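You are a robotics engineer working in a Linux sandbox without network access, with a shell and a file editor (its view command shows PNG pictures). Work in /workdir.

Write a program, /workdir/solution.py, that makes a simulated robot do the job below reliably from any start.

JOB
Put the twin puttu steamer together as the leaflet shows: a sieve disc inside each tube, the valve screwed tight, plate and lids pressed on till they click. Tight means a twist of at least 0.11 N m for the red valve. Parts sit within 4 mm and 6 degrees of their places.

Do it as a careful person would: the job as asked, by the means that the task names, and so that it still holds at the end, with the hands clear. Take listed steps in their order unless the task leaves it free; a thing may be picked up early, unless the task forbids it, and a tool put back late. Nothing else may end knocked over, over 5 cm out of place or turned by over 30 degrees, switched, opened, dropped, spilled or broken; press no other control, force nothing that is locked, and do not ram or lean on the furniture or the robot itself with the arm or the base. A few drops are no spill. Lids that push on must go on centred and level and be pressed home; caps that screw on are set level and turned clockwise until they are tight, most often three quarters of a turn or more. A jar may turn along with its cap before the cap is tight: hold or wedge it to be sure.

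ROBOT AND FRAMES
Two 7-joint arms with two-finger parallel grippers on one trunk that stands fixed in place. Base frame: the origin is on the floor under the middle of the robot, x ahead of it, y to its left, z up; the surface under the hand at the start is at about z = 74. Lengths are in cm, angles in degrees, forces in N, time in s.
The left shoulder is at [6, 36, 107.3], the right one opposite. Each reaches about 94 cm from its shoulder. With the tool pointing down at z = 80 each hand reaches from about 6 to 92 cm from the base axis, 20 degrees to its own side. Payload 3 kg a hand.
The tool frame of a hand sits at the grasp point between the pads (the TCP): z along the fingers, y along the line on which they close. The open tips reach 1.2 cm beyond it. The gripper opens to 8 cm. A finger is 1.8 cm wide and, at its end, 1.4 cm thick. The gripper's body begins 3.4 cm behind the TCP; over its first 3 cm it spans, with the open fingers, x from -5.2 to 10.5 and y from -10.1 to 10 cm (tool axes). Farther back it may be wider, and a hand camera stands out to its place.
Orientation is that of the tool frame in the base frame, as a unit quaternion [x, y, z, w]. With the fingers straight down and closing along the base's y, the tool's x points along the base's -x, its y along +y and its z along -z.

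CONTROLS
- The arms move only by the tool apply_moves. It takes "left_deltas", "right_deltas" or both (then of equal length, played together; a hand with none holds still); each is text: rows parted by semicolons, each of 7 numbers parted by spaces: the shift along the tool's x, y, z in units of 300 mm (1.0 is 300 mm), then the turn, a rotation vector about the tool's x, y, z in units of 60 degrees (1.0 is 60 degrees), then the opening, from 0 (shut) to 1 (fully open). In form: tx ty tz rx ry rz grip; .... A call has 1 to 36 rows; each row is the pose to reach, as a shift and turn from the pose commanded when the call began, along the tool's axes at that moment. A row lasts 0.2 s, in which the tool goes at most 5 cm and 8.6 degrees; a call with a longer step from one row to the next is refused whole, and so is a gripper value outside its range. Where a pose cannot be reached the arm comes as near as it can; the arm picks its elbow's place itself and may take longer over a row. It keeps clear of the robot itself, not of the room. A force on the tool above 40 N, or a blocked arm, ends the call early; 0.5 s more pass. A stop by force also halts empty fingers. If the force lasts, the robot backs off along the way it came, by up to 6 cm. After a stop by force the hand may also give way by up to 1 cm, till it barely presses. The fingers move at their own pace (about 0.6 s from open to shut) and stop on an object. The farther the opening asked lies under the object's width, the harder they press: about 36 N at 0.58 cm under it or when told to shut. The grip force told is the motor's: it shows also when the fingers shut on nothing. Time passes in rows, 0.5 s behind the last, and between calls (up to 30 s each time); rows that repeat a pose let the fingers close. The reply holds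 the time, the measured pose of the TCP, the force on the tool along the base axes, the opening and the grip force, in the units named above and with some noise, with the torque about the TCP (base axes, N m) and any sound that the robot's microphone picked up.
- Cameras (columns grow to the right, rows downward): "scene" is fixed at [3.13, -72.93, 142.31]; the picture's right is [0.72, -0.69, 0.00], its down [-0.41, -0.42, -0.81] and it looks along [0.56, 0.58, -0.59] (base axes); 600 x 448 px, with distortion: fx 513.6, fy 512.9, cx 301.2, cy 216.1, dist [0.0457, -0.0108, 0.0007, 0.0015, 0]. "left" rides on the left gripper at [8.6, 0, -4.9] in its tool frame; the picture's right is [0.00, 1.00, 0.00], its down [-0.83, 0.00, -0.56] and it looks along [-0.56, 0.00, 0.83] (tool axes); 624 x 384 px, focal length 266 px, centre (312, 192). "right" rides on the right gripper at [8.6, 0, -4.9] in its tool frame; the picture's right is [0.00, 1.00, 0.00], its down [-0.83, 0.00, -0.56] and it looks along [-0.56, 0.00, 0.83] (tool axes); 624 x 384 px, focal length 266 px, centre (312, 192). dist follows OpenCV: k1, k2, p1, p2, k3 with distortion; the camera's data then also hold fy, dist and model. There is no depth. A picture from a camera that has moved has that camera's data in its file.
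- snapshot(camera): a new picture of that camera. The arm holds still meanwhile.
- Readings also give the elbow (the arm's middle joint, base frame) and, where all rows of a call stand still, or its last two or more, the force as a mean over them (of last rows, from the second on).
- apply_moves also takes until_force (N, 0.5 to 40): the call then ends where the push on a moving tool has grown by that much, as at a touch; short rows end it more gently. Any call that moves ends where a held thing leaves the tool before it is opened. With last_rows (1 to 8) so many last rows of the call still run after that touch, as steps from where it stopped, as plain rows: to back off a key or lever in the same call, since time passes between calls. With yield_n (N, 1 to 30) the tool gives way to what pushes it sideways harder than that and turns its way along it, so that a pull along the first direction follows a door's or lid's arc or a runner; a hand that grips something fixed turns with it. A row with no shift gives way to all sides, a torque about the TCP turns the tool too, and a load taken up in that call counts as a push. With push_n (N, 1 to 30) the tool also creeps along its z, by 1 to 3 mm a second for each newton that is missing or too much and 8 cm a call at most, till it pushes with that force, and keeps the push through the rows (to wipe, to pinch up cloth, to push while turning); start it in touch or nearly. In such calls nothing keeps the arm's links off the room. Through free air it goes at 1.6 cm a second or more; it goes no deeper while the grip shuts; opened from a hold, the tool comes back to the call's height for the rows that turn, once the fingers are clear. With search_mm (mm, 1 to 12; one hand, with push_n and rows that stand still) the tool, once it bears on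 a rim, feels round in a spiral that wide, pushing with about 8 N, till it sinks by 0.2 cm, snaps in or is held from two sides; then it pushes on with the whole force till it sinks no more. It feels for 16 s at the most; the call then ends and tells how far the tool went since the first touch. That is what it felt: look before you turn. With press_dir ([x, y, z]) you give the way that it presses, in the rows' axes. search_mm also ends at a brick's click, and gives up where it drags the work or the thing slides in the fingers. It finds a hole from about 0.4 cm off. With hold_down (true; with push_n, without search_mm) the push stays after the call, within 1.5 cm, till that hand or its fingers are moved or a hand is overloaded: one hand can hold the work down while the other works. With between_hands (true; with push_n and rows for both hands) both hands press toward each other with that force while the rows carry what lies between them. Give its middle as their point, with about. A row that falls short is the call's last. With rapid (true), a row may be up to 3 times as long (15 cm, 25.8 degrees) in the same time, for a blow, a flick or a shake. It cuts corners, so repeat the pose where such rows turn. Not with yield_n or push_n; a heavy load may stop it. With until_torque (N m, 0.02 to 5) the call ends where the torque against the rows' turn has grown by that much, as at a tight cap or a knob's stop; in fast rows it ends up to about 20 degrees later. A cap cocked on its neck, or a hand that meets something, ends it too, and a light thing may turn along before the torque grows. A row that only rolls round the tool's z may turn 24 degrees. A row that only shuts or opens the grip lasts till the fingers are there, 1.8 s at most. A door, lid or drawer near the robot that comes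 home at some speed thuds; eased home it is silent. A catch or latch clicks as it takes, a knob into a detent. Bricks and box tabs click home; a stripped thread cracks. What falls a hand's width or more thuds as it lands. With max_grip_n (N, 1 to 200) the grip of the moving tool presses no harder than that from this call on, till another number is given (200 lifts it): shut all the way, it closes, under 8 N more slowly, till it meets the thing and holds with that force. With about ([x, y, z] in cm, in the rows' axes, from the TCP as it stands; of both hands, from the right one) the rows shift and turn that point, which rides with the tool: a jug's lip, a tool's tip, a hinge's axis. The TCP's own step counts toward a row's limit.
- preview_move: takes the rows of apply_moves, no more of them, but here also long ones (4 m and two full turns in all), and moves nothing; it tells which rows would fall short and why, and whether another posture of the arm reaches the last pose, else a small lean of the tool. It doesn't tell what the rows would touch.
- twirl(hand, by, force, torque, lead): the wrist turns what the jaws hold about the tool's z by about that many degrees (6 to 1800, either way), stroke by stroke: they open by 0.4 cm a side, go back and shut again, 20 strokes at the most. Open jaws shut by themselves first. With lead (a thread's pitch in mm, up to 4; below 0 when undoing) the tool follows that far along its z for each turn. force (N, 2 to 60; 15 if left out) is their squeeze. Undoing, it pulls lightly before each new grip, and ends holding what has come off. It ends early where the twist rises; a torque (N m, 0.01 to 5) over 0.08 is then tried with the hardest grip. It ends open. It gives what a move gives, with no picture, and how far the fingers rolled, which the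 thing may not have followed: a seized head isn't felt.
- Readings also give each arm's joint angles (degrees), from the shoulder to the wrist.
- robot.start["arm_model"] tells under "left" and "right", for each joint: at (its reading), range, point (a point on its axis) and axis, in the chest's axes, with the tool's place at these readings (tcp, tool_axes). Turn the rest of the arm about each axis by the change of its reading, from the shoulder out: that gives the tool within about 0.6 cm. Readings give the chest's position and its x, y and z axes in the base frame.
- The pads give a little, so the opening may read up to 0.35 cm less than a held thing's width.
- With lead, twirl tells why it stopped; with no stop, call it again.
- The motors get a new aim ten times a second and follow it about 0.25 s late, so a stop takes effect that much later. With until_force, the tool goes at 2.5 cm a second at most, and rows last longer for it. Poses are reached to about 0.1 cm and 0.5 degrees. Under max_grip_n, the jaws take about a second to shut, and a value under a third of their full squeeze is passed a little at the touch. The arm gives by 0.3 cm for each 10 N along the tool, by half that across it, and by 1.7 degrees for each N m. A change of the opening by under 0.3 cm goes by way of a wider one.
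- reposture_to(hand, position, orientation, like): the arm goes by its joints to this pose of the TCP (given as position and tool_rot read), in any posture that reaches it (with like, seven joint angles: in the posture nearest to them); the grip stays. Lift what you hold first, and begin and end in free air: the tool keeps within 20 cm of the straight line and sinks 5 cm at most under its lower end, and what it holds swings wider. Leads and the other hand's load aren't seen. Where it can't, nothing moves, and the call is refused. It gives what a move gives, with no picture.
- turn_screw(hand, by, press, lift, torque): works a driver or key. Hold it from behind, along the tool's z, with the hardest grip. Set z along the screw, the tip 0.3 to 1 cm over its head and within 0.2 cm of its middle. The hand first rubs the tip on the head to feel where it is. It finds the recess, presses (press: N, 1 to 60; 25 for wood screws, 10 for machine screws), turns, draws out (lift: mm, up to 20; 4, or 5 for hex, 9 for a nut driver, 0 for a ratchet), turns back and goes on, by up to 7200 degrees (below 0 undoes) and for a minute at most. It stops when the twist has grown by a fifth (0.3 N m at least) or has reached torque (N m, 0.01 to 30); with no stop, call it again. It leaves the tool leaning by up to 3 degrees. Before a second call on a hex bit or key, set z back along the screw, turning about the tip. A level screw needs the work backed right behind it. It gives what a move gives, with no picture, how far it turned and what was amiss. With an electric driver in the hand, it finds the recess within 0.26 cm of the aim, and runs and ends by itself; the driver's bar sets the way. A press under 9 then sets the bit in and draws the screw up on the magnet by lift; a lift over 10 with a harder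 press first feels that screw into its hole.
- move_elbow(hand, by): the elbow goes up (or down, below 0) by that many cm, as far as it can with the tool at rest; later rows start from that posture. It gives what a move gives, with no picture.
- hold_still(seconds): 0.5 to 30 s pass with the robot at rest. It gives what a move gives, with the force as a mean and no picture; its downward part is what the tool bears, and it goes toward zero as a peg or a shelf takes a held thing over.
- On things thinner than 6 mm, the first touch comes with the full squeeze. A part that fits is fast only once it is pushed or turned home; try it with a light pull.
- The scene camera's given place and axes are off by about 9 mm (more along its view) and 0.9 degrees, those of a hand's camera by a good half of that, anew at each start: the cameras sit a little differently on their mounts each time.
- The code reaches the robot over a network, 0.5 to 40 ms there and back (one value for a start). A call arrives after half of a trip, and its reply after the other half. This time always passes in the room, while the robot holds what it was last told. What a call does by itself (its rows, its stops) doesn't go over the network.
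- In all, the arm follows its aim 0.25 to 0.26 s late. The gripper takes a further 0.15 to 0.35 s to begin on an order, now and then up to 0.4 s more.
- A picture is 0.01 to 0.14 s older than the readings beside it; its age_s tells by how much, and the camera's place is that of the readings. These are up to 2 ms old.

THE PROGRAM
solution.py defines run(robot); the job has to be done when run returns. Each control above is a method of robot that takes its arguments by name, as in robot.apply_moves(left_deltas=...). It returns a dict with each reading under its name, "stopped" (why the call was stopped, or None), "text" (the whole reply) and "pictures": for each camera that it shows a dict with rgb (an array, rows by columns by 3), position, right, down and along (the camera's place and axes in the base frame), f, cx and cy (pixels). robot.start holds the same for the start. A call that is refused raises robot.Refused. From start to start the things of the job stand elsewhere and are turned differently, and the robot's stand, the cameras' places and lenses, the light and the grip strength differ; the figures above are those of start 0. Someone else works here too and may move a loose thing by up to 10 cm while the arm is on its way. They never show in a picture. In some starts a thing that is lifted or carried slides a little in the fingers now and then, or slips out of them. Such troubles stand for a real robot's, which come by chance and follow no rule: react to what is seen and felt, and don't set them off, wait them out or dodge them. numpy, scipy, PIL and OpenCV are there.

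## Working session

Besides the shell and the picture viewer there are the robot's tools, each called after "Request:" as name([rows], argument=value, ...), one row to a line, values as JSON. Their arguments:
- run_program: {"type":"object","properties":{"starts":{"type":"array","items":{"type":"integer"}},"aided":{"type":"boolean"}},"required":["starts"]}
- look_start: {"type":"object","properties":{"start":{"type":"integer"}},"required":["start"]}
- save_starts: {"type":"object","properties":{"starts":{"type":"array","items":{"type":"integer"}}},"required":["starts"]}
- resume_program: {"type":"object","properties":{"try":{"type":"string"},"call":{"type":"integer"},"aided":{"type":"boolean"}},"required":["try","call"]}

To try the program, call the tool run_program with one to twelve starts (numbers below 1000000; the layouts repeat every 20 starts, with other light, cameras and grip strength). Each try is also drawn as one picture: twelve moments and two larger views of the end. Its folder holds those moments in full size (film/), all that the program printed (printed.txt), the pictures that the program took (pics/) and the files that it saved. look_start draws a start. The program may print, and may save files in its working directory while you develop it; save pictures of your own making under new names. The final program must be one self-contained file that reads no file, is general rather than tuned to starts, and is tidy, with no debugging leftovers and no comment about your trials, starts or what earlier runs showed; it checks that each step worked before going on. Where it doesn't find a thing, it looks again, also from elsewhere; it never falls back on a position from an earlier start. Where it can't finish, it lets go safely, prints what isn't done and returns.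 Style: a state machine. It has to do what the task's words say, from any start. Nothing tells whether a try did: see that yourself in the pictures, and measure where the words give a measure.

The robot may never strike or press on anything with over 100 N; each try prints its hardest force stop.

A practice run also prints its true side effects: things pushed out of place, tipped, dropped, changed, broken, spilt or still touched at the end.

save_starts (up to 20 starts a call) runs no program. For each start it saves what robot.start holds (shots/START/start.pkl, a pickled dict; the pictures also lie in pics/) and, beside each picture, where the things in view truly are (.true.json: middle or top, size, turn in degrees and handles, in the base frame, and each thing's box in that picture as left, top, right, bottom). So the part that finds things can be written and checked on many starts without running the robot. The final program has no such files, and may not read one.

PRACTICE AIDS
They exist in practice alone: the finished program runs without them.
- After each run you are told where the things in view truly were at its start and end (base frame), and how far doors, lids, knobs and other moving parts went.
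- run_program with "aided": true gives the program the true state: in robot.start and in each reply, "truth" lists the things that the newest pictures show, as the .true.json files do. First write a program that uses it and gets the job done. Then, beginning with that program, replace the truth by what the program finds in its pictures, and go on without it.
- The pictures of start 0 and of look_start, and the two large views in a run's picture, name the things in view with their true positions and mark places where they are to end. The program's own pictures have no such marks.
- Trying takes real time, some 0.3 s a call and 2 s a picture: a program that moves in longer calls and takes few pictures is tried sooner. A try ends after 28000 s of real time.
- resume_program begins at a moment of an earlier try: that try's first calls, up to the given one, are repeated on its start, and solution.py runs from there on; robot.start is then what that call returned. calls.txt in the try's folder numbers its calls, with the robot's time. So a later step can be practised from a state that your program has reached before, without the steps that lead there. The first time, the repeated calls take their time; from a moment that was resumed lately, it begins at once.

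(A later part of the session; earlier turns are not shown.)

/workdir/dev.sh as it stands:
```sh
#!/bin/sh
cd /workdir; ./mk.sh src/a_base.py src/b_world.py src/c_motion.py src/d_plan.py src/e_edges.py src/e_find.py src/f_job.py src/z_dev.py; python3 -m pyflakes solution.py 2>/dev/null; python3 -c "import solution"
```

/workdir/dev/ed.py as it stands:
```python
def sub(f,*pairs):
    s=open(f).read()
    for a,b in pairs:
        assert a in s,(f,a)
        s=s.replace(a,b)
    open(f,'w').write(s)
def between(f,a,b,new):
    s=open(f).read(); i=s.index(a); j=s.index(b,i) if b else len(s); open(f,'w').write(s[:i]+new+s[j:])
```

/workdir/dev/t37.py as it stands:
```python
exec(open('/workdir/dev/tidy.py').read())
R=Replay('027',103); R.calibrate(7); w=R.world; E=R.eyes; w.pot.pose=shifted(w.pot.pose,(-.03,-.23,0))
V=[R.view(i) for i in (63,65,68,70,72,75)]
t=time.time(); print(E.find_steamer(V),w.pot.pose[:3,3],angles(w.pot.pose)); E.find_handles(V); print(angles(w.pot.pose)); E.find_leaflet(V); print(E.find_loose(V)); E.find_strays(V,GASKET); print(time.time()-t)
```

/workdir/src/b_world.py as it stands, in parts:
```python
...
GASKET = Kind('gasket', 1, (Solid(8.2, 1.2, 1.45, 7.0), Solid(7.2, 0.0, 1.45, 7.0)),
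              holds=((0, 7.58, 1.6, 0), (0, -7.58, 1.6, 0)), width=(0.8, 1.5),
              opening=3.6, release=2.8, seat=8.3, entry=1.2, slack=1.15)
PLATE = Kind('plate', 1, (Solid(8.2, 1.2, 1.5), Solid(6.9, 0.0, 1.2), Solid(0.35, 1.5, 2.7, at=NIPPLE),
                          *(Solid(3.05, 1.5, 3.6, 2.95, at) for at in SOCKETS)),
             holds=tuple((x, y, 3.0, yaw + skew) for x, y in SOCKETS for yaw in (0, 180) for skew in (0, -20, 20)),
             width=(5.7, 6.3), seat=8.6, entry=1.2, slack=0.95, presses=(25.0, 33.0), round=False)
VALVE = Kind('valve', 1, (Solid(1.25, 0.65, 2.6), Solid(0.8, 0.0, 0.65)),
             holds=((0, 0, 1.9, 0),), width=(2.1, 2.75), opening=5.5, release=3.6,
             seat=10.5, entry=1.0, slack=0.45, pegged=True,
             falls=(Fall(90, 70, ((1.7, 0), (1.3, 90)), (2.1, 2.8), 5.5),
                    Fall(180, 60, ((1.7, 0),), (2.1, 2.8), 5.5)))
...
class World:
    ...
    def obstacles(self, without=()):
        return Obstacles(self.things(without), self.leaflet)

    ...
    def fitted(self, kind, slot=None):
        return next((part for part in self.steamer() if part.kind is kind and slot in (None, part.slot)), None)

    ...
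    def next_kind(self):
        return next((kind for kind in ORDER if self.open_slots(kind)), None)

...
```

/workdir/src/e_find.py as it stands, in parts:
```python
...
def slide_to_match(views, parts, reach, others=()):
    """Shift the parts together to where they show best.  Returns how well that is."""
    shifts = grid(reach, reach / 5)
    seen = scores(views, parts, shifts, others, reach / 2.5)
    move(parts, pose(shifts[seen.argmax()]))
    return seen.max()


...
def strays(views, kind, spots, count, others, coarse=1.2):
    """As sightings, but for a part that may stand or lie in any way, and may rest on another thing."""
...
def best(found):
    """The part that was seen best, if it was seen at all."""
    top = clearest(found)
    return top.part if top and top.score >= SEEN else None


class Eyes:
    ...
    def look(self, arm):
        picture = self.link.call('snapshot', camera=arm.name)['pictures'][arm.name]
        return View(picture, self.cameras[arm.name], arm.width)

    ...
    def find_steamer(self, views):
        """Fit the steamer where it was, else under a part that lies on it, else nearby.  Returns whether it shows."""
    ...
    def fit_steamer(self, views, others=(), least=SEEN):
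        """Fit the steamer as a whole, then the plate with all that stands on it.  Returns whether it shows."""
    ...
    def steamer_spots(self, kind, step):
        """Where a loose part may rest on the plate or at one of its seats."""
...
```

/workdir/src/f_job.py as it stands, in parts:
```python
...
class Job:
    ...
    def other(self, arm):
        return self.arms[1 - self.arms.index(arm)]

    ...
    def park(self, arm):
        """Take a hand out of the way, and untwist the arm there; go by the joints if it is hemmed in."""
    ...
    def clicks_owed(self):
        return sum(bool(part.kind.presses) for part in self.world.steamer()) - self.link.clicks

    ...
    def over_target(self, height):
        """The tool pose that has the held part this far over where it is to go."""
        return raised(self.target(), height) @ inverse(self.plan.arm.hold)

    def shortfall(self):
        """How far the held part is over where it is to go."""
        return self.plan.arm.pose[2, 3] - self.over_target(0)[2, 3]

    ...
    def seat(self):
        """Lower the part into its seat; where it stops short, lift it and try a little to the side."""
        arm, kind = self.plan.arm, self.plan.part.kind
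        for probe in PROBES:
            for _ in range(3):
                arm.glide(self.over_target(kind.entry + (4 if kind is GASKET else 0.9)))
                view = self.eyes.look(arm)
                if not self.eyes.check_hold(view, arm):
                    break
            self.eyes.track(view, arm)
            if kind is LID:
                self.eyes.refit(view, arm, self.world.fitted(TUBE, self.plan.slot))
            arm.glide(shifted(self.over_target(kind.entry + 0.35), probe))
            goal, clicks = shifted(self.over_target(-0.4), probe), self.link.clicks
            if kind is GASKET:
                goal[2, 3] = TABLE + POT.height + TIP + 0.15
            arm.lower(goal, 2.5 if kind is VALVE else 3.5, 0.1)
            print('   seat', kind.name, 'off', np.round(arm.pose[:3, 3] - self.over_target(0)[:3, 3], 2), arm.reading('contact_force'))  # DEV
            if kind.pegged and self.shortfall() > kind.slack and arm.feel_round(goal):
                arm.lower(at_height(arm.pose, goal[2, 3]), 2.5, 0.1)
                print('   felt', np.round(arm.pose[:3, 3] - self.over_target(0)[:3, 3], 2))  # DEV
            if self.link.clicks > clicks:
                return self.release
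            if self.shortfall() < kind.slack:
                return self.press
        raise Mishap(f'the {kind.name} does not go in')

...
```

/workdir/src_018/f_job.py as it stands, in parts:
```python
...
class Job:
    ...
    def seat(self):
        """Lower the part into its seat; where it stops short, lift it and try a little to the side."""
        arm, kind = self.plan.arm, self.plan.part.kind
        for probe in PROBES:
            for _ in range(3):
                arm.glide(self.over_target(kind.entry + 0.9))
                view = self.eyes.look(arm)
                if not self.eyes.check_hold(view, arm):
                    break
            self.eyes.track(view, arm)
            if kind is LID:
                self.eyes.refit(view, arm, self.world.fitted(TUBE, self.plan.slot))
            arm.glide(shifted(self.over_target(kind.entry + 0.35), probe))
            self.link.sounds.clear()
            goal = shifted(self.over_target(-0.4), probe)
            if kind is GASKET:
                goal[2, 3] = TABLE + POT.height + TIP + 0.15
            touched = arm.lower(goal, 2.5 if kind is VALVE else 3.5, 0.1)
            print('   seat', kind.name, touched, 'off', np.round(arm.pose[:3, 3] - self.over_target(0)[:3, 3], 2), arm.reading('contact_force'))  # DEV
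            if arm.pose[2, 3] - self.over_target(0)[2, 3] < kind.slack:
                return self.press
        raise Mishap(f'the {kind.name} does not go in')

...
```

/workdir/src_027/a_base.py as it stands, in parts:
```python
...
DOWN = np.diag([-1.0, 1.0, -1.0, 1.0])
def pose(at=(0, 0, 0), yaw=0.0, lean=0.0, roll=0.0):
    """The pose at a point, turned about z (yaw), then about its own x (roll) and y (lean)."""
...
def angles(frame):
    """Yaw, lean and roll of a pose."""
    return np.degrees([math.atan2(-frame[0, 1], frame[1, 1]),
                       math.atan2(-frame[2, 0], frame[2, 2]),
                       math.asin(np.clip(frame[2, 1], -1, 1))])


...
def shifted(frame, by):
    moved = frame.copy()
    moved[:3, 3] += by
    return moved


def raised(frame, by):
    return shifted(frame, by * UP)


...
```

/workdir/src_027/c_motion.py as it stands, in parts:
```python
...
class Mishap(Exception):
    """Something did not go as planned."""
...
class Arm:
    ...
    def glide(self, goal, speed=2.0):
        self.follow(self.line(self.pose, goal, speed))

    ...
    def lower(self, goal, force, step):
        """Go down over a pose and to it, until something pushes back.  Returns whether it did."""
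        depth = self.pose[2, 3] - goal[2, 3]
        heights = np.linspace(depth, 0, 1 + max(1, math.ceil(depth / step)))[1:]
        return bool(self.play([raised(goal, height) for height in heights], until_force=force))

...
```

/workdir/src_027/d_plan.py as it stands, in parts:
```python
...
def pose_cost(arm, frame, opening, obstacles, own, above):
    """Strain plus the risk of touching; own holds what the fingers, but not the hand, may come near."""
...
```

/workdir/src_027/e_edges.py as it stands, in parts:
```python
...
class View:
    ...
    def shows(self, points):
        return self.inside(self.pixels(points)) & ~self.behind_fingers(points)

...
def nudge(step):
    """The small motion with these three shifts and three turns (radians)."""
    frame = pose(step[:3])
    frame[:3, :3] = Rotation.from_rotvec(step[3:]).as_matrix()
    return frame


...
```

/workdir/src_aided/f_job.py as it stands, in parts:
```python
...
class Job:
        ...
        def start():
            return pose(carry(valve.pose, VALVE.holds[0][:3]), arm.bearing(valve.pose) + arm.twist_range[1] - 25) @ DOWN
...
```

```bash
cd /workdir; python3 - <<'E'
import sys; sys.path.insert(0,'dev')
from ed import sub, between
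between('src/e_find.py', "    def find_steamer(self, views):", "        slide_to_match(views, steamer, 11.0)", '''    def find_steamer(self, views):
        """Fit the steamer, which may have been moved or have a wide part lying on it.  Returns whether it shows."""
        steamer, kind = self.world.steamer(), self.world.next_kind()
        cover = kind in (GASKET, PLATE) and best(strays(views, kind, self.steamer_spots(kind, 0.7), 1, ()))
        if self.fit_steamer(views, [cover] if cover else []) or cover:
            return True
''')
between('src/f_job.py', "        obstacles = self.world.obstacles()\n        arm, frame = min(", "        self.park(self.other(arm))\n        arm.opening = opening", '''        obstacles = self.world.obstacles()
        cost, arm, frame = min(((pose_cost(arm, raised(frame, 1.0), opening, obstacles, obstacles, 6), arm, frame)
                                for arm in self.arms for frame in frames), key=lambda way: way[0])
        if cost == math.inf:
            raise Mishap('found no way to press on the steamer')
''')
E
cat > dev/x_askew.py <<'E'
_Job = Job
class Job(_Job):
    """dev: set the gasket and the plate down askew the first time"""
    done = None
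    def seat(self):
        arm, kind = self.plan.arm, self.plan.part.kind
        if self.done is None:
            self.done = set(); self.rng = np.random.default_rng(int(abs(self.link.robot.start['pictures']['scene']['position'][0] * 1000)))
        if kind in self.done: return _Job.seat(self)
        self.done.add(kind)
        r = self.rng.choice([.3, .35, .5, 1.2] if kind is GASKET else [0, .4, .8, 1.5]); a = self.rng.uniform(0, 6.28); off = (r * math.cos(a), r * math.sin(a), 0)
        print('ASKEW', kind.name, np.round(off, 2))
        arm.glide(shifted(self.over_target(kind.entry + 1), off)); arm.lower(shifted(self.over_target(0.9), off), 3, 0.1)
        return self.release
    def choose(self):
        if self.world.fitted(PLATE) and self.clicks_owed() <= 0: return None
        return _Job.choose(self)
E
dev/exp.sh dev/x_askew.py; python3 dev/t37.py | head -5
```

```text
   calibrated [0.75 0.78 0.74 0.72 0.71 0.77 0.78] [ 0.22  0.39  0.51 -0.18 -0.21 -0.15] [-0.24  0.59  0.31  0.08  0.46 -0.16]
   locate ['pot'] 1 score 0.45 [-0.06  0.26 -0.  ] turn 0.2 
True [69.38221782 12.56821102 74.        ] [78.99679015 -0.         -0.        ]
[79.01494432 -0.         -0.        ]
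    lid 0.90 [ 52.  -33.8  75.5] tilt 0  False
```

Request:
run_program(starts=[86,87,88,89,90,91], aided=true)

```text
start 86: the program ran to its end; ended at 295 s after 119 calls; force stops 0; side effects: none; picture: runs/029_start86/film.png
truly, at the start (base frame, cm): puttu pot middle [69.2, -7.4, 78.7], turned -98.0 degrees; orange gasket middle [77.4, -33.4, 74.8], turned -88.0 degrees; sieve disc middle [65.8, 23.0, 75.8], turned -34.0 degrees; puttu tube middle [53.0, -17.9, 80.7], turned -154.0 degrees; sieve disc middle [74.0, 11.0, 75.8], turned -91.0 degrees; puttu tube middle [77.2, -49.1, 80.7], turned -89.0 degrees; socket plate middle [45.9, 4.9, 75.8], turned -119.0 degrees; red valve middle [64.6, 10.6, 75.3], turned 46.0 degrees; tube lid middle [35.8, -37.7, 75.5], turned 74.0 degrees; tube lid middle [60.8, -28.2, 75.5], turned 78.0 degrees
truly, at the end (base frame, cm): puttu pot middle [69.1, -7.5, 78.7], turned -98.0 degrees; orange gasket middle [69.2, -7.6, 83.0], turned -5.0 degrees; sieve disc middle [65.8, 23.0, 75.8], turned -34.0 degrees; puttu tube middle [53.0, -17.9, 80.7], turned -154.0 degrees; sieve disc middle [74.0, 11.0, 75.8], turned -91.0 degrees; puttu tube middle [77.2, -49.1, 80.7], turned -89.0 degrees; socket plate middle [69.1, -7.5, 84.4], turned -97.0 degrees; red valve middle [64.6, 10.6, 75.3], turned 46.0 degrees; tube lid middle [35.8, -37.7, 75.5], turned 74.0 degrees; tube lid middle [60.8, -28.2, 75.5], turned 78.0 degrees

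start 87: the program ran to its end; ended at 437 s after 180 calls; force stops 0; side effects: none; picture: runs/029_start87/film.png
truly, at the start (base frame, cm): puttu pot middle [53.6, 2.6, 78.7], turned -17.0 degrees; orange gasket middle [73.6, -21.4, 74.8], turned -87.0 degrees; sieve disc middle [72.4, 1.9, 75.8], turned -138.0 degrees; puttu tube middle [71.7, -35.1, 80.7], turned -72.0 degrees; sieve disc middle [71.1, 30.0, 75.8], turned -27.0 degrees; puttu tube middle [57.8, -31.3, 80.7], turned 107.0 degrees; socket plate middle [85.8, 37.1, 75.8], turned -16.0 degrees; red valve middle [47.5, 18.6, 75.3], turned -105.0 degrees; tube lid middle [47.2, -37.7, 75.5], turned 113.0 degrees; tube lid middle [50.8, -16.6, 75.5], turned 11.0 degrees
truly, at the end (base frame, cm): puttu pot middle [53.6, 2.6, 78.7], turned -17.0 degrees; orange gasket middle [53.5, 2.6, 83.0], turned -64.0 degrees; sieve disc middle [72.4, 1.9, 75.8], turned -138.0 degrees; puttu tube middle [71.7, -35.1, 80.7], turned -72.0 degrees; puttu tube middle [57.8, -31.3, 80.7], turned 107.0 degrees; socket plate middle [53.6, 2.6, 84.4], turned 162.0 degrees; red valve middle [47.5, 18.6, 75.3], turned -105.0 degrees; tube lid middle [47.2, -37.7, 75.5], turned 113.0 degrees; tube lid middle [50.8, -16.6, 75.5], turned 11.0 degrees

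start 88: the program ran to its end; ended at 301 s after 127 calls; force stops 0; side effects: none; picture: runs/029_start88/film.png
truly, at the start (base frame, cm): puttu pot middle [60.8, -6.7, 78.7], turned -16.0 degrees; orange gasket middle [80.0, -28.7, 74.8], turned -89.0 degrees; sieve disc middle [79.7, 25.6, 75.8], turned 63.0 degrees; puttu tube middle [65.2, -27.1, 80.7], turned -132.0 degrees; sieve disc middle [76.9, 15.2, 75.8], turned -64.0 degrees; puttu tube middle [46.4, -27.1, 80.7], turned -12.0 degrees; socket plate middle [62.0, 15.0, 75.8], turned -90.0 degrees; red valve middle [49.8, 27.3, 75.3], turned 146.0 degrees; tube lid middle [62.6, -59.8, 75.5], turned 158.0 degrees; tube lid middle [71.6, -44.0, 75.5], turned -65.0 degrees
truly, at the end (base frame, cm): puttu pot middle [60.8, -6.7, 78.7], turned -16.0 degrees; orange gasket middle [60.8, -6.6, 83.0], turned -35.0 degrees; sieve disc middle [79.7, 25.6, 75.8], turned 63.0 degrees; puttu tube middle [65.2, -27.1, 80.7], turned -132.0 degrees; sieve disc middle [76.9, 15.2, 75.8], turned -64.0 degrees; puttu tube middle [46.4, -27.1, 80.7], turned -12.0 degrees; socket plate middle [60.8, -6.7, 84.5], turned -17.0 degrees; red valve middle [49.8, 27.3, 75.3], turned 146.0 degrees; tube lid middle [62.6, -59.8, 75.5], turned 158.0 degrees; tube lid middle [71.6, -44.0, 75.5], turned -65.0 degrees

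start 89: the program ran to its end; ended at 343 s after 141 calls; force stops 0; side effects: none; picture: runs/029_start89/film.png
truly, at the start (base frame, cm): puttu pot middle [60.6, -3.9, 78.7], turned 178.0 degrees; orange gasket middle [73.0, -34.7, 74.8], turned -83.0 degrees; sieve disc middle [73.5, 38.8, 75.8], turned 158.0 degrees; puttu tube middle [40.2, -4.2, 80.7], turned 129.0 degrees; sieve disc middle [82.0, 17.5, 75.8], turned 6.0 degrees; puttu tube middle [46.5, -21.0, 80.7], turned -134.0 degrees; socket plate middle [50.4, 18.2, 75.8], turned -109.0 degrees; red valve middle [50.7, 35.8, 75.3], turned 98.0 degrees; tube lid middle [51.0, -48.2, 75.5], turned -171.0 degrees; leaflet middle [87.6, -11.2, 87.3], turned -83.0 degrees
truly, at the end (base frame, cm): puttu pot middle [61.6, -2.8, 78.7], turned 175.0 degrees; orange gasket middle [61.7, -2.8, 83.0], turned -56.0 degrees; sieve disc middle [73.5, 38.8, 75.8], turned 158.0 degrees; puttu tube middle [40.2, -4.2, 80.7], turned 129.0 degrees; sieve disc middle [82.0, 17.5, 75.8], turned 6.0 degrees; puttu tube middle [46.5, -21.0, 80.7], turned -134.0 degrees; socket plate middle [61.6, -2.8, 84.4], turned -5.0 degrees; red valve middle [50.7, 35.8, 75.3], turned 98.0 degrees; tube lid middle [51.0, -48.2, 75.5], turned -171.0 degrees; tube lid middle [35.2, -26.2, 75.5], turned 103.0 degrees

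start 90: the program ran to its end; ended at 424 s after 178 calls; force stops 0; side effects: none; picture: runs/029_start90/film.png
truly, at the start (base frame, cm): puttu pot middle [59.8, 0.2, 78.7], turned -90.0 degrees; orange gasket middle [74.5, -25.2, 74.8], turned -91.0 degrees; sieve disc middle [74.5, 8.7, 75.8], turned -107.0 degrees; puttu tube middle [55.9, -18.7, 80.7], turned 114.0 degrees; sieve disc middle [84.2, 23.1, 75.8], turned -20.0 degrees; puttu tube middle [34.7, -12.7, 80.7], turned -173.0 degrees; socket plate middle [53.3, 27.5, 75.8], turned -5.0 degrees; red valve middle [35.3, 37.3, 75.3], turned 86.0 degrees; tube lid middle [37.4, -28.7, 75.5], turned -23.0 degrees; tube lid middle [49.4, -32.9, 75.5], turned 168.0 degrees
truly, at the end (base frame, cm): puttu pot middle [59.8, 0.2, 78.7], turned -90.0 degrees; orange gasket middle [59.8, 0.2, 83.0], turned -77.0 degrees; sieve disc middle [74.5, 8.7, 75.8], turned -107.0 degrees; puttu tube middle [55.9, -18.7, 80.7], turned 114.0 degrees; sieve disc middle [84.2, 23.1, 75.8], turned -20.0 degrees; puttu tube middle [34.7, -12.7, 80.7], turned -173.0 degrees; socket plate middle [59.8, 0.2, 84.4], turned -90.0 degrees; tube lid middle [37.4, -28.7, 75.5], turned -23.0 degrees; tube lid middle [49.4, -32.9, 75.5], turned 168.0 degrees

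start 91: the program ran to its end; ended at 304 s after 117 calls; force stops 0; side effects: none; picture: runs/029_start91/film.png
truly, at the start (base frame, cm): puttu pot middle [55.7, 7.7, 78.7], turned -175.0 degrees; orange gasket middle [75.1, -23.9, 74.7], turned 6.0 degrees; sieve disc middle [82.9, 21.6, 75.8], turned -94.0 degrees; puttu tube middle [63.9, -7.9, 80.7], turned -94.0 degrees; sieve disc middle [81.2, 3.3, 75.8], turned -9.0 degrees; puttu tube middle [53.2, -21.4, 80.7], turned -30.0 degrees; socket plate middle [67.8, 45.2, 75.8], turned 44.0 degrees; red valve middle [72.2, 23.5, 75.3], turned -60.0 degrees; tube lid middle [60.0, -43.2, 75.5], turned -78.0 degrees; tube lid middle [77.6, -42.4, 75.5], turned -22.0 degrees
truly, at the end (base frame, cm): puttu pot middle [55.8, 7.8, 78.7], turned -174.0 degrees; orange gasket middle [55.8, 7.8, 83.0], turned 11.0 degrees; sieve disc middle [82.9, 21.6, 75.8], turned -94.0 degrees; puttu tube middle [63.9, -7.9, 80.7], turned -94.0 degrees; sieve disc middle [81.2, 3.3, 75.8], turned -9.0 degrees; puttu tube middle [53.2, -21.4, 80.7], turned -30.0 degrees; socket plate middle [55.8, 7.8, 84.4], turned 5.0 degrees; red valve middle [72.2, 23.5, 75.3], turned -60.0 degrees; tube lid middle [60.0, -43.2, 75.5], turned -78.0 degrees; tube lid middle [77.6, -42.4, 75.5], turned -22.0 degrees
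```

```bash
cd /workdir; for d in runs/029*; do echo $d; grep -E "Trace|Error|: the|: no|found no way|==|END|ASKEW|home|seat |press|heard|(gasket|plate) 0.* perched False" $d/out.txt | sed 's/^\[\([0-9]*\) [0-9]*s\] */\1 /' | tr -s ' ' | cut -c1-100; done
```

```text
runs/029_start86
31 == gasket right 0 cost 0.5 [-60. -0. 0.] [22. 0. -0.]
41 ASKEW gasket [-0.12 0.49 0. ]
46 home gasket True [ 0.02 0.07 -0.04] tilt 0.3
46 == plate right 1 cost 6.3 [61. -0. 0.] [82. 0. 0.]
56 ASKEW plate [ 0.35 -0.72 0. ]
61 home plate True [ 0.39 -0.91 0.73] tilt 5.7
61 release: the plate does not sit in its place
95 plate 0.61 [69.6 -8.2 85.2] tilt 5 perched False
99 plate 0.62 [69.6 -8.2 85.2] tilt 6 perched False
99 == plate right 1 cost 7.4 [105. 6. -1.] [103. 0. 0.]
113 seat plate off [-0.03 0.09 0.12] [0.0, -0.6, -0.4]
114 heard snap
114 press 25.0 1 [ 0.01 0.06 -0.02] [-0.3, -1.1, 0.8]
117 home plate True [ 0.02 0.06 -0.01] tilt 0.3
119 END wall 307 cpu 76 rss 363
runs/029_start87
31 == gasket right 0 cost 0.2 [-0. -0. 0.] [43. 0. -0.]
42 ASKEW gasket [ 0.98 -0.7 0. ]
47 home gasket True [ 0.73 -0.34 0.04] tilt 1.6
47 release: the gasket does not sit in its place
81 gasket 0.78 [54.5 2.1 83.8] tilt 10 perched False
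85 gasket 0.75 [54.5 2. 83.8] tilt 9 perched False
85 == gasket right 0 cost 1.0 [47. -2. -9.] [28. 0. -0.]
101 seat gasket off [0.01 0.04 1.07] [-0.3, 0.2, -0.7]
104 home gasket True [ 0.04 0.08 -0. ] tilt 0.2
104 == plate left 1 cost 6.6 [-16. -0. 0.] [-18. 0. -0.]
116 ASKEW plate [1.01 1.11 0. ]
121 home plate True [1.08 1.04 0.86] tilt 7.4
121 release: the plate does not sit in its place
155 plate 0.68 [54.5 3.5 85.3] tilt 7 perched False
159 plate 0.68 [54.5 3.5 85.3] tilt 8 perched False
159 == plate right 0 cost 6.9 [163. 4. -7.] [-17. 0. -0.]
175 seat plate off [0.06 0.11 0.14] [2.0, -0.4, 0.0]
176 heard snap
176 press 25.0 1 [ 0.09 0.1 -0.05] [1.9, 1.3, -2.9]
179 home plate True [0.08 0.09 0.01] tilt 0.2
180 END wall 462 cpu 116 rss 364
runs/029_start88
31 == gasket right 0 cost 0.6 [ 0. -0. 0.] [44. 0. -0.]
42 ASKEW gasket [1.17 0.28 0. ]
47 home gasket True [0.62 0.14 0.44] tilt 3.2
47 release: the gasket does not sit in its place
81 gasket 0.79 [61.9 -6.4 83.8] tilt 11 perched False
85 gasket 0.76 [61.9 -6.4 83.8] tilt 10 perched False
85 == gasket left 0 cost 1.1 [-42. -5. 8.] [-31. -0. -0.]
101 seat gasket off [0.12 0.03 1. ] [-0.4, 0.9, -0.1]
104 home gasket True [ 0.01 -0.03 -0.05] tilt 0.3
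104 == plate left 1 cost 4.5 [-90. 0. 0.] [-16. 0. -0.]
114 ASKEW plate [-0. -0. 0.]
119 home plate True [ 0.03 -0.05 0.12] tilt 0.2
124 heard snap
127 END wall 309 cpu 64 rss 361
runs/029_start89
31 == gasket right 0 cost 0.2 [ 0. -0. 0.] [28. 0. -0.]
41 ASKEW gasket [-0.02 0.35 0. ]
46 home gasket True [ 0.02 0.04 -0.02] tilt 0.2
46 == plate left 0 cost 13.2 [-109. 0. 0.] [-2. 0. -0.]
51 approach: the plate is no longer where it was
69 == plate left 0 cost 13.2 [-108. 0. 0.] [-2. 0. -0.]
79 ASKEW plate [0.38 1.45 0. ]
84 home plate True [-0.63 1.33 0.92] tilt 9.9
84 release: the plate does not sit in its place
118 plate 0.69 [60.3 -2.7 85.3] tilt 10 perched False
122 plate 0.73 [60.3 -2.7 85.3] tilt 10 perched False
122 == plate right 0 cost 12.5 [-2. 10. 0.] [-5. 0. -0.]
136 seat plate off [0.01 0.1 0.14] [0.8, -0.4, -0.5]
137 heard snap
137 press 25.0 1 [0.03 0.07 0.02] [-0.1, 0.0, -0.3]
140 home plate True [0.06 0.07 0.01] tilt 0.0
141 END wall 355 cpu 85 rss 360
runs/029_start90
31 == gasket right 0 cost 0.2 [-0. -0. 0.] [15. 0. 0.]
41 ASKEW gasket [-1.17 0.28 0. ]
46 home gasket True [-1.1 0.31 0.64] tilt 9.6
46 release: the gasket does not sit in its place
80 gasket 0.77 [58.7 0.5 83.8] tilt 10 perched False
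84 gasket 0.76 [58.7 0.5 83.8] tilt 10 perched False
84 == gasket right 0 cost 1.2 [48. 5. 9.] [45. 0. 0.]
99 seat gasket off [-0.05 -0.03 1.2 ] [0.1, -0.6, 0.2]
103 seat gasket off [0.04 0.03 1.2 ] [0.2, 1.2, -0.3]
107 seat gasket off [0.15 0.05 1.15] [1.0, 1.1, -0.1]
110 home gasket True [0.18 0.13 0.35] tilt 3.0
110 release: the gasket does not sit in its place
144 gasket 0.78 [59.9 0.3 83.5] tilt 3 perched False
148 gasket 0.79 [59.9 0.3 83.5] tilt 3 perched False
155 home gasket True [-0.04 -0.04 -0.05] tilt 0.3
155 == plate left 1 cost 5.4 [-5. -0. 0.] [-90. 0. -0.]
165 ASKEW plate [ 0. -0. 0.]
170 home plate True [-0.07 -0.06 0.13] tilt 0.1
176 heard snap
178 END wall 420 cpu 102 rss 360
runs/029_start91
31 == gasket right 0 cost 0.6 [-15. 0. 0.] [-10. 0. -0.]
41 ASKEW gasket [0.13 0.27 0. ]
46 home gasket True [0.14 0.23 0.42] tilt 3.1
46 release: the gasket does not sit in its place
80 gasket 0.80 [55.8 7.9 83.4] tilt 3 perched False
84 gasket 0.80 [55.8 7.9 83.5] tilt 3 perched False
92 home gasket True [-0.11 -0.13 0.02] tilt 0.1
92 == plate left 0 cost 5.1 [44. -0. 0.] [ 5. 0. -0.]
104 ASKEW plate [-0. 0. 0.]
109 home plate True [ 0.06 -0.05 0.11] tilt 0.2
115 heard snap
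117 END wall 323 cpu 65 rss 360
```

```bash
cd /workdir; python3 - <<'E'
import sys; sys.path.insert(0,'dev')
from ed import sub, between
sub('src/f_job.py',
 ("            arm.lower(goal, 2.5 if kind is VALVE else 3.5, 0.1)\n", "            touched = arm.lower(goal, 2.5 if kind is VALVE else 3.5, 0.1)\n"),
 ("            if self.shortfall() < kind.slack:\n                return self.press", "            if not touched or self.shortfall() < kind.slack:\n                return self.press"))
import pickle,numpy as np
L=pickle.load(open('runs/029_start89/log.pkl','rb')); last=None
for i,e in enumerate(L):
    if e['name']=='snapshot':
        t=[t for t in e['r']['truth'] if t['name']=='puttu pot']
        if t and t[0]['centre']!=last: last=t[0]['centre']; print(i+1,e['state'],last,t[0]['yaw'])
E
./dev.sh
cat > dev/sum.sh <<'E'
#!/bin/bash
cd /workdir; for d in runs/$1_*; do echo -n "${d:9}: seats "; grep -E "seat (gasket|plate|valve|sieve|tube|lid) " $d/out.txt | awk '{printf substr($4,1,1)}'; echo -n " felt $(grep -c felt $d/out.txt) slid $(grep -c 'SLID score' $d/out.txt) press $(grep -c ' press ' $d/out.txt) "; grep -E "Trace|Error|: the|: no|found no way|WATCHDOG|Not done|put together|thud|pop|crack|stopped" $d/out.txt | sed 's/^\[\([0-9]*\) [0-9]*s\] */\1 /; s/The steamer is put together./OK/' | cut -c1-140 | tr '\n' '|'; echo; done
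E
chmod +x dev/sum.sh
```

```text
2 survey [60.6, -3.9, 78.7] 178.0
84 release [61.6, -2.8, 78.7] 175.0
```

Request:
run_program(starts=[212,213,214,215,216,217,218,219], aided=true)

```text
start 212: the program ran to its end; ended at 500 s after 241 calls; force stops 1, the hardest at 40 N; side effects: none; picture: runs/030_start212/film.png
truly, at the start (base frame, cm): puttu pot middle [69.6, -3.6, 78.7], turned 92.0 degrees; orange gasket middle [79.1, -35.5, 74.8], turned -84.0 degrees; sieve disc middle [44.3, 8.9, 75.8], turned -116.0 degrees; puttu tube middle [53.2, -8.1, 80.7], turned -106.0 degrees; sieve disc middle [81.0, 22.9, 75.8], turned -125.0 degrees; puttu tube middle [42.5, -23.6, 80.7], turned -4.0 degrees; socket plate middle [64.5, 19.4, 75.8], turned -87.0 degrees; red valve middle [63.7, 32.3, 75.3], turned 134.0 degrees; tube lid middle [47.7, -37.7, 75.5], turned -106.0 degrees; tube lid middle [63.6, -30.7, 75.5], turned -165.0 degrees
truly, at the end (base frame, cm): puttu pot middle [69.5, -3.8, 78.7], turned 90.0 degrees; orange gasket middle [69.5, -3.8, 83.0], turned -66.0 degrees; puttu tube middle [69.5, -7.5, 90.9], turned -107.0 degrees; puttu tube middle [69.6, 0.1, 90.9], turned 64.0 degrees; socket plate middle [69.5, -3.8, 84.4], turned -90.0 degrees; red valve middle [63.7, -3.7, 85.5], turned 108.0 degrees; tube lid middle [69.5, -7.5, 98.3], turned -77.0 degrees; tube lid middle [69.6, 0.1, 98.3], turned -120.0 degrees

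start 213: the program ran to its end; ended at 615 s after 308 calls; force stops 0; side effects: none; picture: runs/030_start213/film.png
truly, at the start (base frame, cm): puttu pot middle [64.8, -1.8, 78.7], turned -94.0 degrees; orange gasket middle [66.8, -33.0, 74.7], turned 75.0 degrees; sieve disc middle [49.8, 18.9, 75.8], turned -176.0 degrees; puttu tube middle [43.4, -2.2, 80.7], turned -89.0 degrees; sieve disc middle [67.8, 17.9, 75.8], turned 111.0 degrees; puttu tube middle [63.2, -57.4, 80.7], turned -150.0 degrees; socket plate middle [53.9, 34.7, 75.8], turned -47.0 degrees; red valve middle [43.5, 4.6, 75.3], turned 51.0 degrees; tube lid middle [41.2, -42.2, 75.5], turned 64.0 degrees; tube lid middle [42.8, -24.5, 75.5], turned -114.0 degrees; leaflet middle [88.4, 0.1, 87.3], turned -92.0 degrees
truly, at the end (base frame, cm): puttu pot middle [64.7, -2.3, 78.7], turned -96.0 degrees; orange gasket middle [64.7, -2.3, 83.0], turned 100.0 degrees; puttu tube middle [64.3, -6.2, 90.9], turned -82.0 degrees; puttu tube middle [65.2, 1.5, 90.9], turned -66.0 degrees; socket plate middle [64.7, -2.3, 84.4], turned -97.0 degrees; red valve middle [59.0, -1.7, 85.5], turned 89.0 degrees; tube lid middle [64.3, -6.2, 98.3], turned 118.0 degrees; tube lid middle [65.2, 1.5, 98.3], turned -90.0 degrees

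start 214: the simulator could not run this start; take another

start 215: the program ran to its end; ended at 509 s after 249 calls; force stops 0; side effects: none; picture: runs/030_start215/film.png
truly, at the start (base frame, cm): puttu pot middle [60.0, 0.0, 78.7], turned -90.0 degrees; orange gasket middle [72.4, -31.3, 74.8], turned -81.0 degrees; sieve disc middle [78.0, 33.4, 75.8], turned 37.0 degrees; puttu tube middle [39.5, 4.5, 80.7], turned 164.0 degrees; sieve disc middle [55.1, 39.4, 75.8], turned 140.0 degrees; puttu tube middle [38.7, -11.8, 80.7], turned -123.0 degrees; socket plate middle [49.4, 22.4, 75.8], turned -88.0 degrees; red valve middle [68.5, 19.7, 75.3], turned -87.0 degrees; tube lid middle [55.5, -22.8, 75.5], turned 10.0 degrees; tube lid middle [53.8, -40.7, 75.5], turned -51.0 degrees; leaflet middle [86.4, -7.4, 87.3], turned -81.0 degrees
truly, at the end (base frame, cm): puttu pot middle [60.0, -0.3, 78.7], turned -92.0 degrees; orange gasket middle [60.0, -0.4, 83.0], turned -53.0 degrees; puttu tube middle [60.1, 3.5, 90.9], turned -179.0 degrees; puttu tube middle [59.9, -4.1, 90.9], turned -66.0 degrees; socket plate middle [60.0, -0.3, 84.4], turned -92.0 degrees; red valve middle [54.2, -0.1, 85.5], turned -26.0 degrees; tube lid middle [60.1, 3.5, 98.3], turned 23.0 degrees; tube lid middle [59.9, -4.1, 98.3], turned -23.0 degrees

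start 216: the program ran to its end; ended at 614 s after 304 calls; force stops 0; side effects: none; picture: runs/030_start216/film.png
truly, at the start (base frame, cm): puttu pot middle [64.0, -6.1, 78.7], turned 0.0 degrees; orange gasket middle [73.1, -27.3, 74.8], turned -90.0 degrees; sieve disc middle [71.1, 16.0, 75.8], turned 117.0 degrees; puttu tube middle [37.9, 1.6, 80.7], turned 17.0 degrees; sieve disc middle [36.0, 38.8, 75.8], turned -174.0 degrees; puttu tube middle [54.9, -23.9, 80.7], turned -152.0 degrees; socket plate middle [51.4, 17.9, 75.8], turned 21.0 degrees; red valve middle [71.3, 31.6, 75.3], turned 136.0 degrees; tube lid middle [58.5, -33.4, 75.5], turned 4.0 degrees; tube lid middle [44.6, -31.7, 75.5], turned -180.0 degrees; leaflet middle [90.6, -5.8, 87.3], turned -90.0 degrees
truly, at the end (base frame, cm): puttu pot middle [63.9, -6.1, 78.7], turned -2.0 degrees; orange gasket middle [63.9, -6.1, 83.0], turned -78.0 degrees; puttu tube middle [67.7, -6.2, 90.9], turned -37.0 degrees; puttu tube middle [60.0, -5.9, 90.9], turned -140.0 degrees; socket plate middle [63.9, -6.1, 84.4], turned -2.0 degrees; red valve middle [63.7, -11.9, 85.5], turned 73.0 degrees; tube lid middle [60.0, -5.9, 98.3], turned 33.0 degrees; tube lid middle [67.7, -6.2, 98.3], turned 134.0 degrees

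start 217: the simulator could not run this start; take another

start 218: the program ran to its end; ended at 633 s after 298 calls; force stops 0; side effects: none; picture: runs/030_start218/film.png
truly, at the start (base frame, cm): puttu pot middle [43.7, -5.0, 78.7], turned 142.0 degrees; orange gasket middle [69.3, -30.8, 74.7], turned -175.0 degrees; sieve disc middle [40.8, 15.6, 75.8], turned 33.0 degrees; puttu tube middle [65.5, -11.0, 80.7], turned -44.0 degrees; sieve disc middle [69.9, 3.5, 75.8], turned 123.0 degrees; puttu tube middle [48.4, -31.2, 80.7], turned 162.0 degrees; socket plate middle [57.0, 20.0, 75.8], turned -90.0 degrees; red valve middle [62.4, 35.7, 75.3], turned -14.0 degrees; tube lid middle [42.3, -42.2, 75.5], turned 14.0 degrees; tube lid middle [52.4, -45.0, 75.5], turned -147.0 degrees
truly, at the end (base frame, cm): puttu pot middle [43.7, -4.7, 78.7], turned 141.0 degrees; orange gasket middle [43.7, -4.7, 83.0], turned -118.0 degrees; puttu tube middle [46.6, -7.2, 90.9], turned -103.0 degrees; puttu tube middle [40.7, -2.3, 90.9], turned -146.0 degrees; socket plate middle [43.7, -4.7, 84.4], turned -39.0 degrees; red valve middle [40.0, -9.3, 85.5], turned -67.0 degrees; tube lid middle [46.6, -7.2, 98.3], turned 20.0 degrees; tube lid middle [40.7, -2.3, 98.3], turned -81.0 degrees

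start 219: the simulator could not run this start; take another
```

```bash
cd /workdir; dev/sum.sh 030
```

```text
start212: seats gpvssttll felt 0 slid 3 press 1 188 stopped stopped in row 5 (right hand): the force on the tool passed its limit at 40 N (the readings are from after the stop); the comman|241 OK|
start213: seats gpvssttttttttll felt 1 slid 4 press 1 199 seat: the tube does not go in|308 OK|
start214: seats gpv felt 0 slid 3 press 1 53 approach: the plate is no longer where it was|112 reach_valve: the right hand did not reach its goal|134 reach_valve: the right hand did not reach its goal|157 reach_valve: the right hand did not reach its goal|179 reach_valve: the right hand did not reach its goal|202 reach_valve: the right hand did not reach its goal|224 reach_valve: the right hand did not reach its goal|246 reach_valve: the right hand did not reach its goal|268 reach_valve: the right hand did not reach its goal|291 reach_valve: the right hand did not reach its goal|314 reach_valve: the right hand did not reach its goal|336 reach_valve: the right hand did not reach its goal|359 reach_valve: the right hand did not reach its goal|
start215: seats gpvssttll felt 1 slid 6 press 1 249 OK|
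start216: seats gpvssttll felt 0 slid 10 press 1 174 stopped stopped in row 12 (right hand): the held thing left the tool; the commanded pose is now the measured one|174 bring: the tube slipped out of the fingers|261 stopped stopped in row 13 (right hand): the held thing left the tool; the commanded pose is now the measured one|261 bring: the lid slipped out of the fingers|304 OK|
start217: seats gpv felt 0 slid 4 press 1 93 reach_valve: the left hand did not reach its goal|114 reach_valve: the left hand did not reach its goal|135 reach_valve: the left hand did not reach its goal|155 reach_valve: the left hand did not reach its goal|176 reach_valve: the left hand did not reach its goal|196 reach_valve: the left hand did not reach its goal|217 reach_valve: the left hand did not reach its goal|238 reach_valve: the left hand did not reach its goal|258 reach_valve: the left hand did not reach its goal|278 reach_valve: the left hand did not reach its goal|298 reach_valve: the left hand did not reach its goal|318 reach_valve: the left hand did not reach its goal|339 reach_valve: the left hand did not reach its goal|359 reach_valve: the left hand did not reach its goal|
start218: seats pvssttll felt 0 slid 5 press 1 40 stopped stopped in row 9 (right hand): the held thing left the tool; the commanded pose is now the measured one|40 bring: the gasket slipped out of the fingers|71 stopped stopped in row 5 (right hand): the held thing left the tool; the commanded pose is now the measured one|71 seat: the gasket slipped out of the fingers|298 Not done: the plate does not show in its place|
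start219: seats gpvssttll felt 1 slid 3 press 1 140 stopped stopped in row 13 (left hand): the held thing left the tool; the commanded pose is now the measured one|140 bring: the sieve slipped out of the fingers|166 approach: the sieve is no longer where it was|197 stopped stopped in row 21 (left hand): the held thing left the tool; the commanded pose is now the measured one|197 bring: the sieve slipped out of the fingers|302 heard thud|302 stopped stopped in row 22 (right hand): the held thing left the tool; the commanded pose is now the measured one|302 bring: the lid slipped out of the fingers|
```

```bash
cd /workdir; dmesg 2>/dev/null | tail -3; cat dev/calls.py; python3 dev/calls.py 030_start214 108 113 j; python3 dev/calls.py 030_start217 89 94 j; echo; python3 dev/calls.py 030_start212 184 192;  grep -E "^\[(18[0-9]|19[0-2]) " runs/030_start212/out.txt | cut -c1-170 | tr -s ' '
```

```text
import pickle,sys,numpy as np
np.set_printoptions(suppress=True,linewidth=200,precision=2)
from scipy.spatial.transform import Rotation as R
L=pickle.load(open(f'/workdir/runs/{sys.argv[1]}/log.pkl','rb'))
a,b=int(sys.argv[2]),int(sys.argv[3]); J=len(sys.argv)>4
for i in range(a,min(b+1,len(L)+1)):
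    e=L[i-1]; r=e['r']; kw=e['kw']
    arm=kw.get('camera') or kw.get('hand') or ('left' if 'left_deltas' in kw else 'right')
    if e['name']=='snapshot': print(i,e['state'],'snapshot',arm); continue
    n=len(kw.get(arm+'_deltas','').split(';'))
    m=R.from_quat(r[arm+'_tool_rot']).as_matrix()@np.diag([-1,1,-1]); ang=R.from_matrix(m).as_euler('ZYX',degrees=True)
    print(i,e['state'],e['name'][:5],arm,n,{k:v for k,v in kw.items() if not k.endswith('deltas') and k not in('hand','like','position','orientation')},'t%.0f'%r['time'],r[arm+'_position'],np.round(ang),'w',r[arm+'_gripper_width'],'F',r[arm+'_contact_force'],'T',r[arm+'_torque'],r.get('heard') or '',(r.get('stopped') or '')[:200], (r[arm+'_joint angles'],r[arm+'_elbow']) if J else '')
108 wedge_pot snapshot left
109 wedge_pot apply left 7 {} t227 [43.7, 17.21, 83.65] [-54. -22.  -0.] w 0.0 F [0.1, 0.8, 1.1] T [-0.01, -0.02, 0.0]   ([3.3, 11.1, 31.5, 149.7, 92.8, 1.9, -112.8], [18.72, 30.87, 136.85])
110 wedge_pot apply left 9 {'until_force': 4.0} t229 [43.84, 17.41, 80.6] [-54. -22.   0.] w 0.0 F [-0.3, -0.9, 0.9] T [-0.01, 0.0, -0.04]   ([8.7, 18.0, 24.6, 143.4, 112.8, 0.7, -135.4], [21.99, 29.91, 135.22])
111 reach_valve apply right 24 {} t235 [49.61, -7.54, 106.05] [171.   0.   0.] w 3.59 F [-0.7, -0.6, 0.1] T [0.03, -0.04, 0.01]   ([18.2, -3.9, 14.7, 124.7, 0.8, 59.2, -138.4], [10.97, -32.06, 139.52])
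112 reach_valve apply right 15 {} t237 [51.82, 3.29, 106.17] [-141.    0.    0.] w 3.59 F [-0.8, -0.2, -0.7] T [0.01, -0.02, -0.02]   ([22.3, 10.6, 19.6, 107.0, -4.3, 63.1, -175.0], [17.31, -28.55, 136.71])
113 recover apply right 24 {} t243 [44.12, -35.63, 106.14] [47.  0.  0.] w 3.59 F [0.1, -0.1, -0.4] T [0.01, -0.04, -0.03]   ([-10.1, -29.2, 10.0, 148.8, 5.8, 60.3, -50.9], [-2.07, -33.3, 138.81])
89 wedge_pot snapshot right
90 wedge_pot apply right 7 {} t184 [39.04, -15.68, 83.48] [ 69. -28.  -0.] w 0.0 F [-0.2, -0.3, 0.7] T [-0.01, -0.02, -0.02]   ([-17.5, 9.1, 52.6, 153.7, 107.8, 9.0, -142.0], [17.47, -32.54, 137.85])
91 wedge_pot apply right 8 {'until_force': 4.0} t186 [39.18, -15.81, 80.71] [ 69. -28.   0.] w 0.0 F [-0.5, 0.5, -0.1] T [0.01, -0.01, -0.02]   ([-11.8, 16.8, 44.6, 149.3, 118.1, 6.9, -157.2], [21.47, -33.04, 135.86])
92 wedge_pot apply right 2 {} t187 [39.06, -15.95, 80.69] [ 69. -28.   0.] w 0.0 F [0.5, 0.1, 0.1] T [0.01, 0.02, 0.03]   ([-11.5, 16.4, 44.2, 149.5, 119.1, 7.0, -157.6], [21.53, -33.51, 135.78])
93 reach_valve apply left 21 {} t191 [50.94, -7.14, 104.83] [50. -0.  0.] w 3.61 F [0.1, 0.2, -0.2] T [-0.03, 0.0, -0.03]   ([11.0, 17.4, 36.5, 102.9, -11.6, 64.0, 101.7], [20.66, 28.32, 135.47])
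94 recover apply left 17 {} t195 [41.97, 46.25, 105.86] [-0. -0. -0.] w 3.61 F [-0.9, 0.3, 0.4] T [-0.01, 0.01, -0.01]   ([-11.5, -30.2, -4.3, 150.4, -2.2, 59.8, -14.2], [-2.72, 34.83, 138.36])

184 approach apply right 6 {} t387 [42.5, -23.63, 89.38] [15.  0. -0.] w 7.96 F [0.1, -0.9, 0.4] T [-0.02, 0.01, 0.04]   
185 approach snapshot right
186 grasp apply right 2 {} t388 [42.49, -23.67, 88.57] [15. -0.  0.] w 7.96 F [-0.3, 0.9, -1.1] T [0.0, 0.02, 0.0]   
187 grasp apply right 8 {'until_force': 4.0} t390 [42.6, -23.61, 85.79] [15.  0. -0.] w 7.96 F [-0.5, -0.3, 0.0] T [0.0, 0.01, 0.0]   
188 grasp apply right 6 {} t393 [42.65, -23.62, 85.88] [15.  0. -0.] w 5.08 F [-0.1, -0.4, -0.8] T [0.09, 0.05, 0.02]  stopped in row 5 (right hand): the force on the tool passed its limit at 40 N (the readings are from after the stop); the commanded pose is now the measured one 
189 grasp snapshot right
190 bring apply right 36 {} t401 [69.59, 0.21, 103.53] [75.  0. -0.] w 5.08 F [0.1, -0.1, -0.5] T [0.03, 0.01, 0.01]   
191 bring apply right 1 {} t401 [69.59, 0.23, 103.56] [75.  0. -0.] w 5.08 F [-0.3, 0.2, -2.2] T [0.0, 0.03, 0.02]   
192 bring snapshot right
[181 381s] locate ['tube'] 1 score 0.74 [-0.19 0.03 0.14] turn 0.1 
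[181 381s] home tube True [-0.19 0.03 0.14] tilt 0.1
[181 381s] locate ['tube'] 1 score 0.66 [-0.1 0.08 0. ] turn 0.0 
[181 381s] == tube right 1 cost 1.1 [15. -0. 0.] [75. 0. 0.]
[183 386s] locate ['tube'] 1 score 0.65 [-0.01 0.02 0. ] turn 0.0 
[185 387s] locate ['tube'] 1 score 0.70 [ 0.04 0. -0. ] turn 0.0 
[188 393s] stopped stopped in row 5 (right hand): the force on the tool passed its limit at 40 N (the readings are from after the stop); the commanded pose is now the me
[189 393s] locate ['tube'] 1 score 0.71 [-0.01 -0.03 0. ] turn 0.0 
[192 401s] true held puttu tube [ 0.06 -0.08 0.03] 1
[192 401s] hold tube was 0.63
[192 401s] locate ['pot', 'gasket'] 7 score 0.60 [-0.03 -0.02 0. ] turn 0.2 
[192 401s] locate ['plate'] 1 score 0.82 [-0. 0. -0.01] turn 0.0 
```

```bash
cd /workdir; ls runs/030_start214 runs/030_start217 | tr '\n' ' '; cat dev/t26.py | head -30; cat > dev/t38.py <<'E'
exec(open('/workdir/dev/vis.py').read())
for run,i,a in(('030_start214',112,'right'),('030_start217',93,'left')):
    L=pickle.load(open(f'runs/{run}/log.pkl','rb')); e=L[i-1]; p=L[i-2]['r']
    f=pose(p[a+'_position']); f[:3,:3]=Rotation.from_quat(p[a+'_tool_rot']).as_matrix()
    print(len(L),L[-1]['wall'],L[-1]['r'].get('time'),p['time'],{k:v for k,v in e['r'].items() if 'torque' not in k and 'force' not in k and k!='truth' and 'chest' not in k})
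    for row in e['kw'][a+'_deltas'].split(';')[-9::2]:
        v=np.array(row.split(),float); g=f@nudge(np.r_[v[:3]*30,np.radians(v[3:6]*60)]); print(np.round(g[:3,3],1),np.round(angles(g@DOWN)))
d=pickle.load(open('shots/14/start.pkl','rb')); print(d['arm_model']['right']['range'],d['arm_model']['left']['range'])
E
python3 dev/t38.py
```

```text
runs/030_start214: log.pkl out.txt pics printed.txt solution.py  runs/030_start217: log.pkl out.txt pics printed.txt solution.py exec(open('/workdir/dev/tplan.py').read().split("if __name__")[0])
def tool_of(r,a):
    t=pose(r[a+'_position']); t[:3,:3]=Rotation.from_quat(r[a+'_tool_rot']).as_matrix(); return t
def fk(start,a,q):
    m=start['arm_model'][a]; P=np.array(m['point'],float); A=np.array(m['axis'],float); tcp=np.array(m['tcp'],float)
    for i in range(7):
        R=Rotation.from_rotvec(A[i]*np.radians(q[i]-m['at'][i])).as_matrix()
        P[i+1:]=(P[i+1:]-P[i])@R.T+P[i]; A[i+1:]=A[i+1:]@R.T; tcp=(tcp-P[i])@R.T+P[i]
    c=np.array(start['chest position']); return P+c,A,tcp+c
if __name__=='__main__':
    j=make_job(18); st=j.link.robot.start; L=pickle.load(open('/workdir/runs/026_start78/log.pkl','rb'))
    for i,a in ((421,'right'),(460,'right'),(423,'left')):
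        r=L[i-1]['r']; P,A,tcp=fk(st,a,r[a+'_joint angles']); f=tool_of(r,a); arm=j.arms[a=='right']; links=arm.posture(f).links
        back=-f[:3,2]; across=unit(P[5]-f[:3,3]-20.7*back)
        print(i,np.round(tcp-f[:3,3],1),'wrist',np.round(P[5],1),'model',np.round(links[0],1),'axis6',np.round(A[5],2),'cross',np.round(np.cross(back,across),2),'bulge',np.round(P[5]-8*A[5],1),np.round(P[5]+8*A[5],1))
350 574.6873872280121 821.2 235.3 {'stopped': None, 'time': 237.2, 'left_position': [43.85, 17.42, 80.61], 'left_tool_rot': [0.443, 0.876, -0.084, 0.171], 'left_gripper_width': 0.0, 'left_joint angles': [8.8, 18.0, 24.6, 143.4, 112.7, 0.7, -135.3], 'left_elbow': [21.99, 29.91, 135.22], 'right_position': [51.82, 3.29, 106.17], 'right_tool_rot': [0.944, 0.33, 0.001, 0.002], 'right_gripper_width': 3.59, 'right_joint angles': [22.3, 10.6, 19.6, 107.0, -4.3, 63.1, -175.0], 'right_elbow': [17.31, -28.55, 136.71], 'right hand out of reach, approached as far as the arm can': 'row 7 (row 7: the arm would meet the other arm; short by 0.9 cm and 4.0 degrees)', "right joints allow a turn about the tool's z of": [170.0, -30.0]}
[ 52.    4.1 106. ] [-137.   -0.    0.]
[ 52.1   4.7 104.8] [-135.   -0.    0.]
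[52.1  4.7 99.1] [-135.   -0.    0.]
[52.1  4.7 93.3] [-135.   -0.    0.]
[52.1  4.6 92.2] [-135.   -0.    0.]
350 566.1352841854095 795.4 187.1 {'stopped': None, 'time': 190.9, 'left_position': [50.94, -7.14, 104.83], 'left_tool_rot': [-0.425, 0.905, 0.004, 0.001], 'left_gripper_width': 3.61, 'left_joint angles': [11.0, 17.4, 36.5, 102.9, -11.6, 64.0, 101.7], 'left_elbow': [20.66, 28.32, 135.47], 'left hand out of reach, approached as far as the arm can': 'row 16 (row 16: the arm would meet the other arm; short by 0.6 cm and 0.0 degrees)', 'right_position': [39.06, -15.96, 80.69], 'right_tool_rot': [-0.549, 0.8, 0.138, 0.199], 'right_gripper_width': 0.0, 'right_joint angles': [-11.5, 16.4, 44.2, 149.5, 119.1, 7.1, -157.6], 'right_elbow': [21.53, -33.51, 135.78], "left joints allow a turn about the tool's z of": [60.0, 0.0]}
[ 50.3  -2.7 106.1] [46. -0. -0.]
[ 51.1  -7.1 106.1] [50.  0. -0.]
[ 51.1  -7.1 101.5] [50.  0. -0.]
[51.1 -7.1 93.9] [50.  0. -0.]
[51.1 -7.1 92.4] [50.  0. -0.]
[[-164.0, 164.0], [-99.0, 99.0], [-164.0, 164.0], [6.0, 174.0], [-164.0, 164.0], [-33.0, 179.0], [-209.0, 119.0]] [[-164.0, 164.0], [-99.0, 99.0], [-164.0, 164.0], [6.0, 174.0], [-164.0, 164.0], [-33.0, 179.0], [-209.0, 119.0]]
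```

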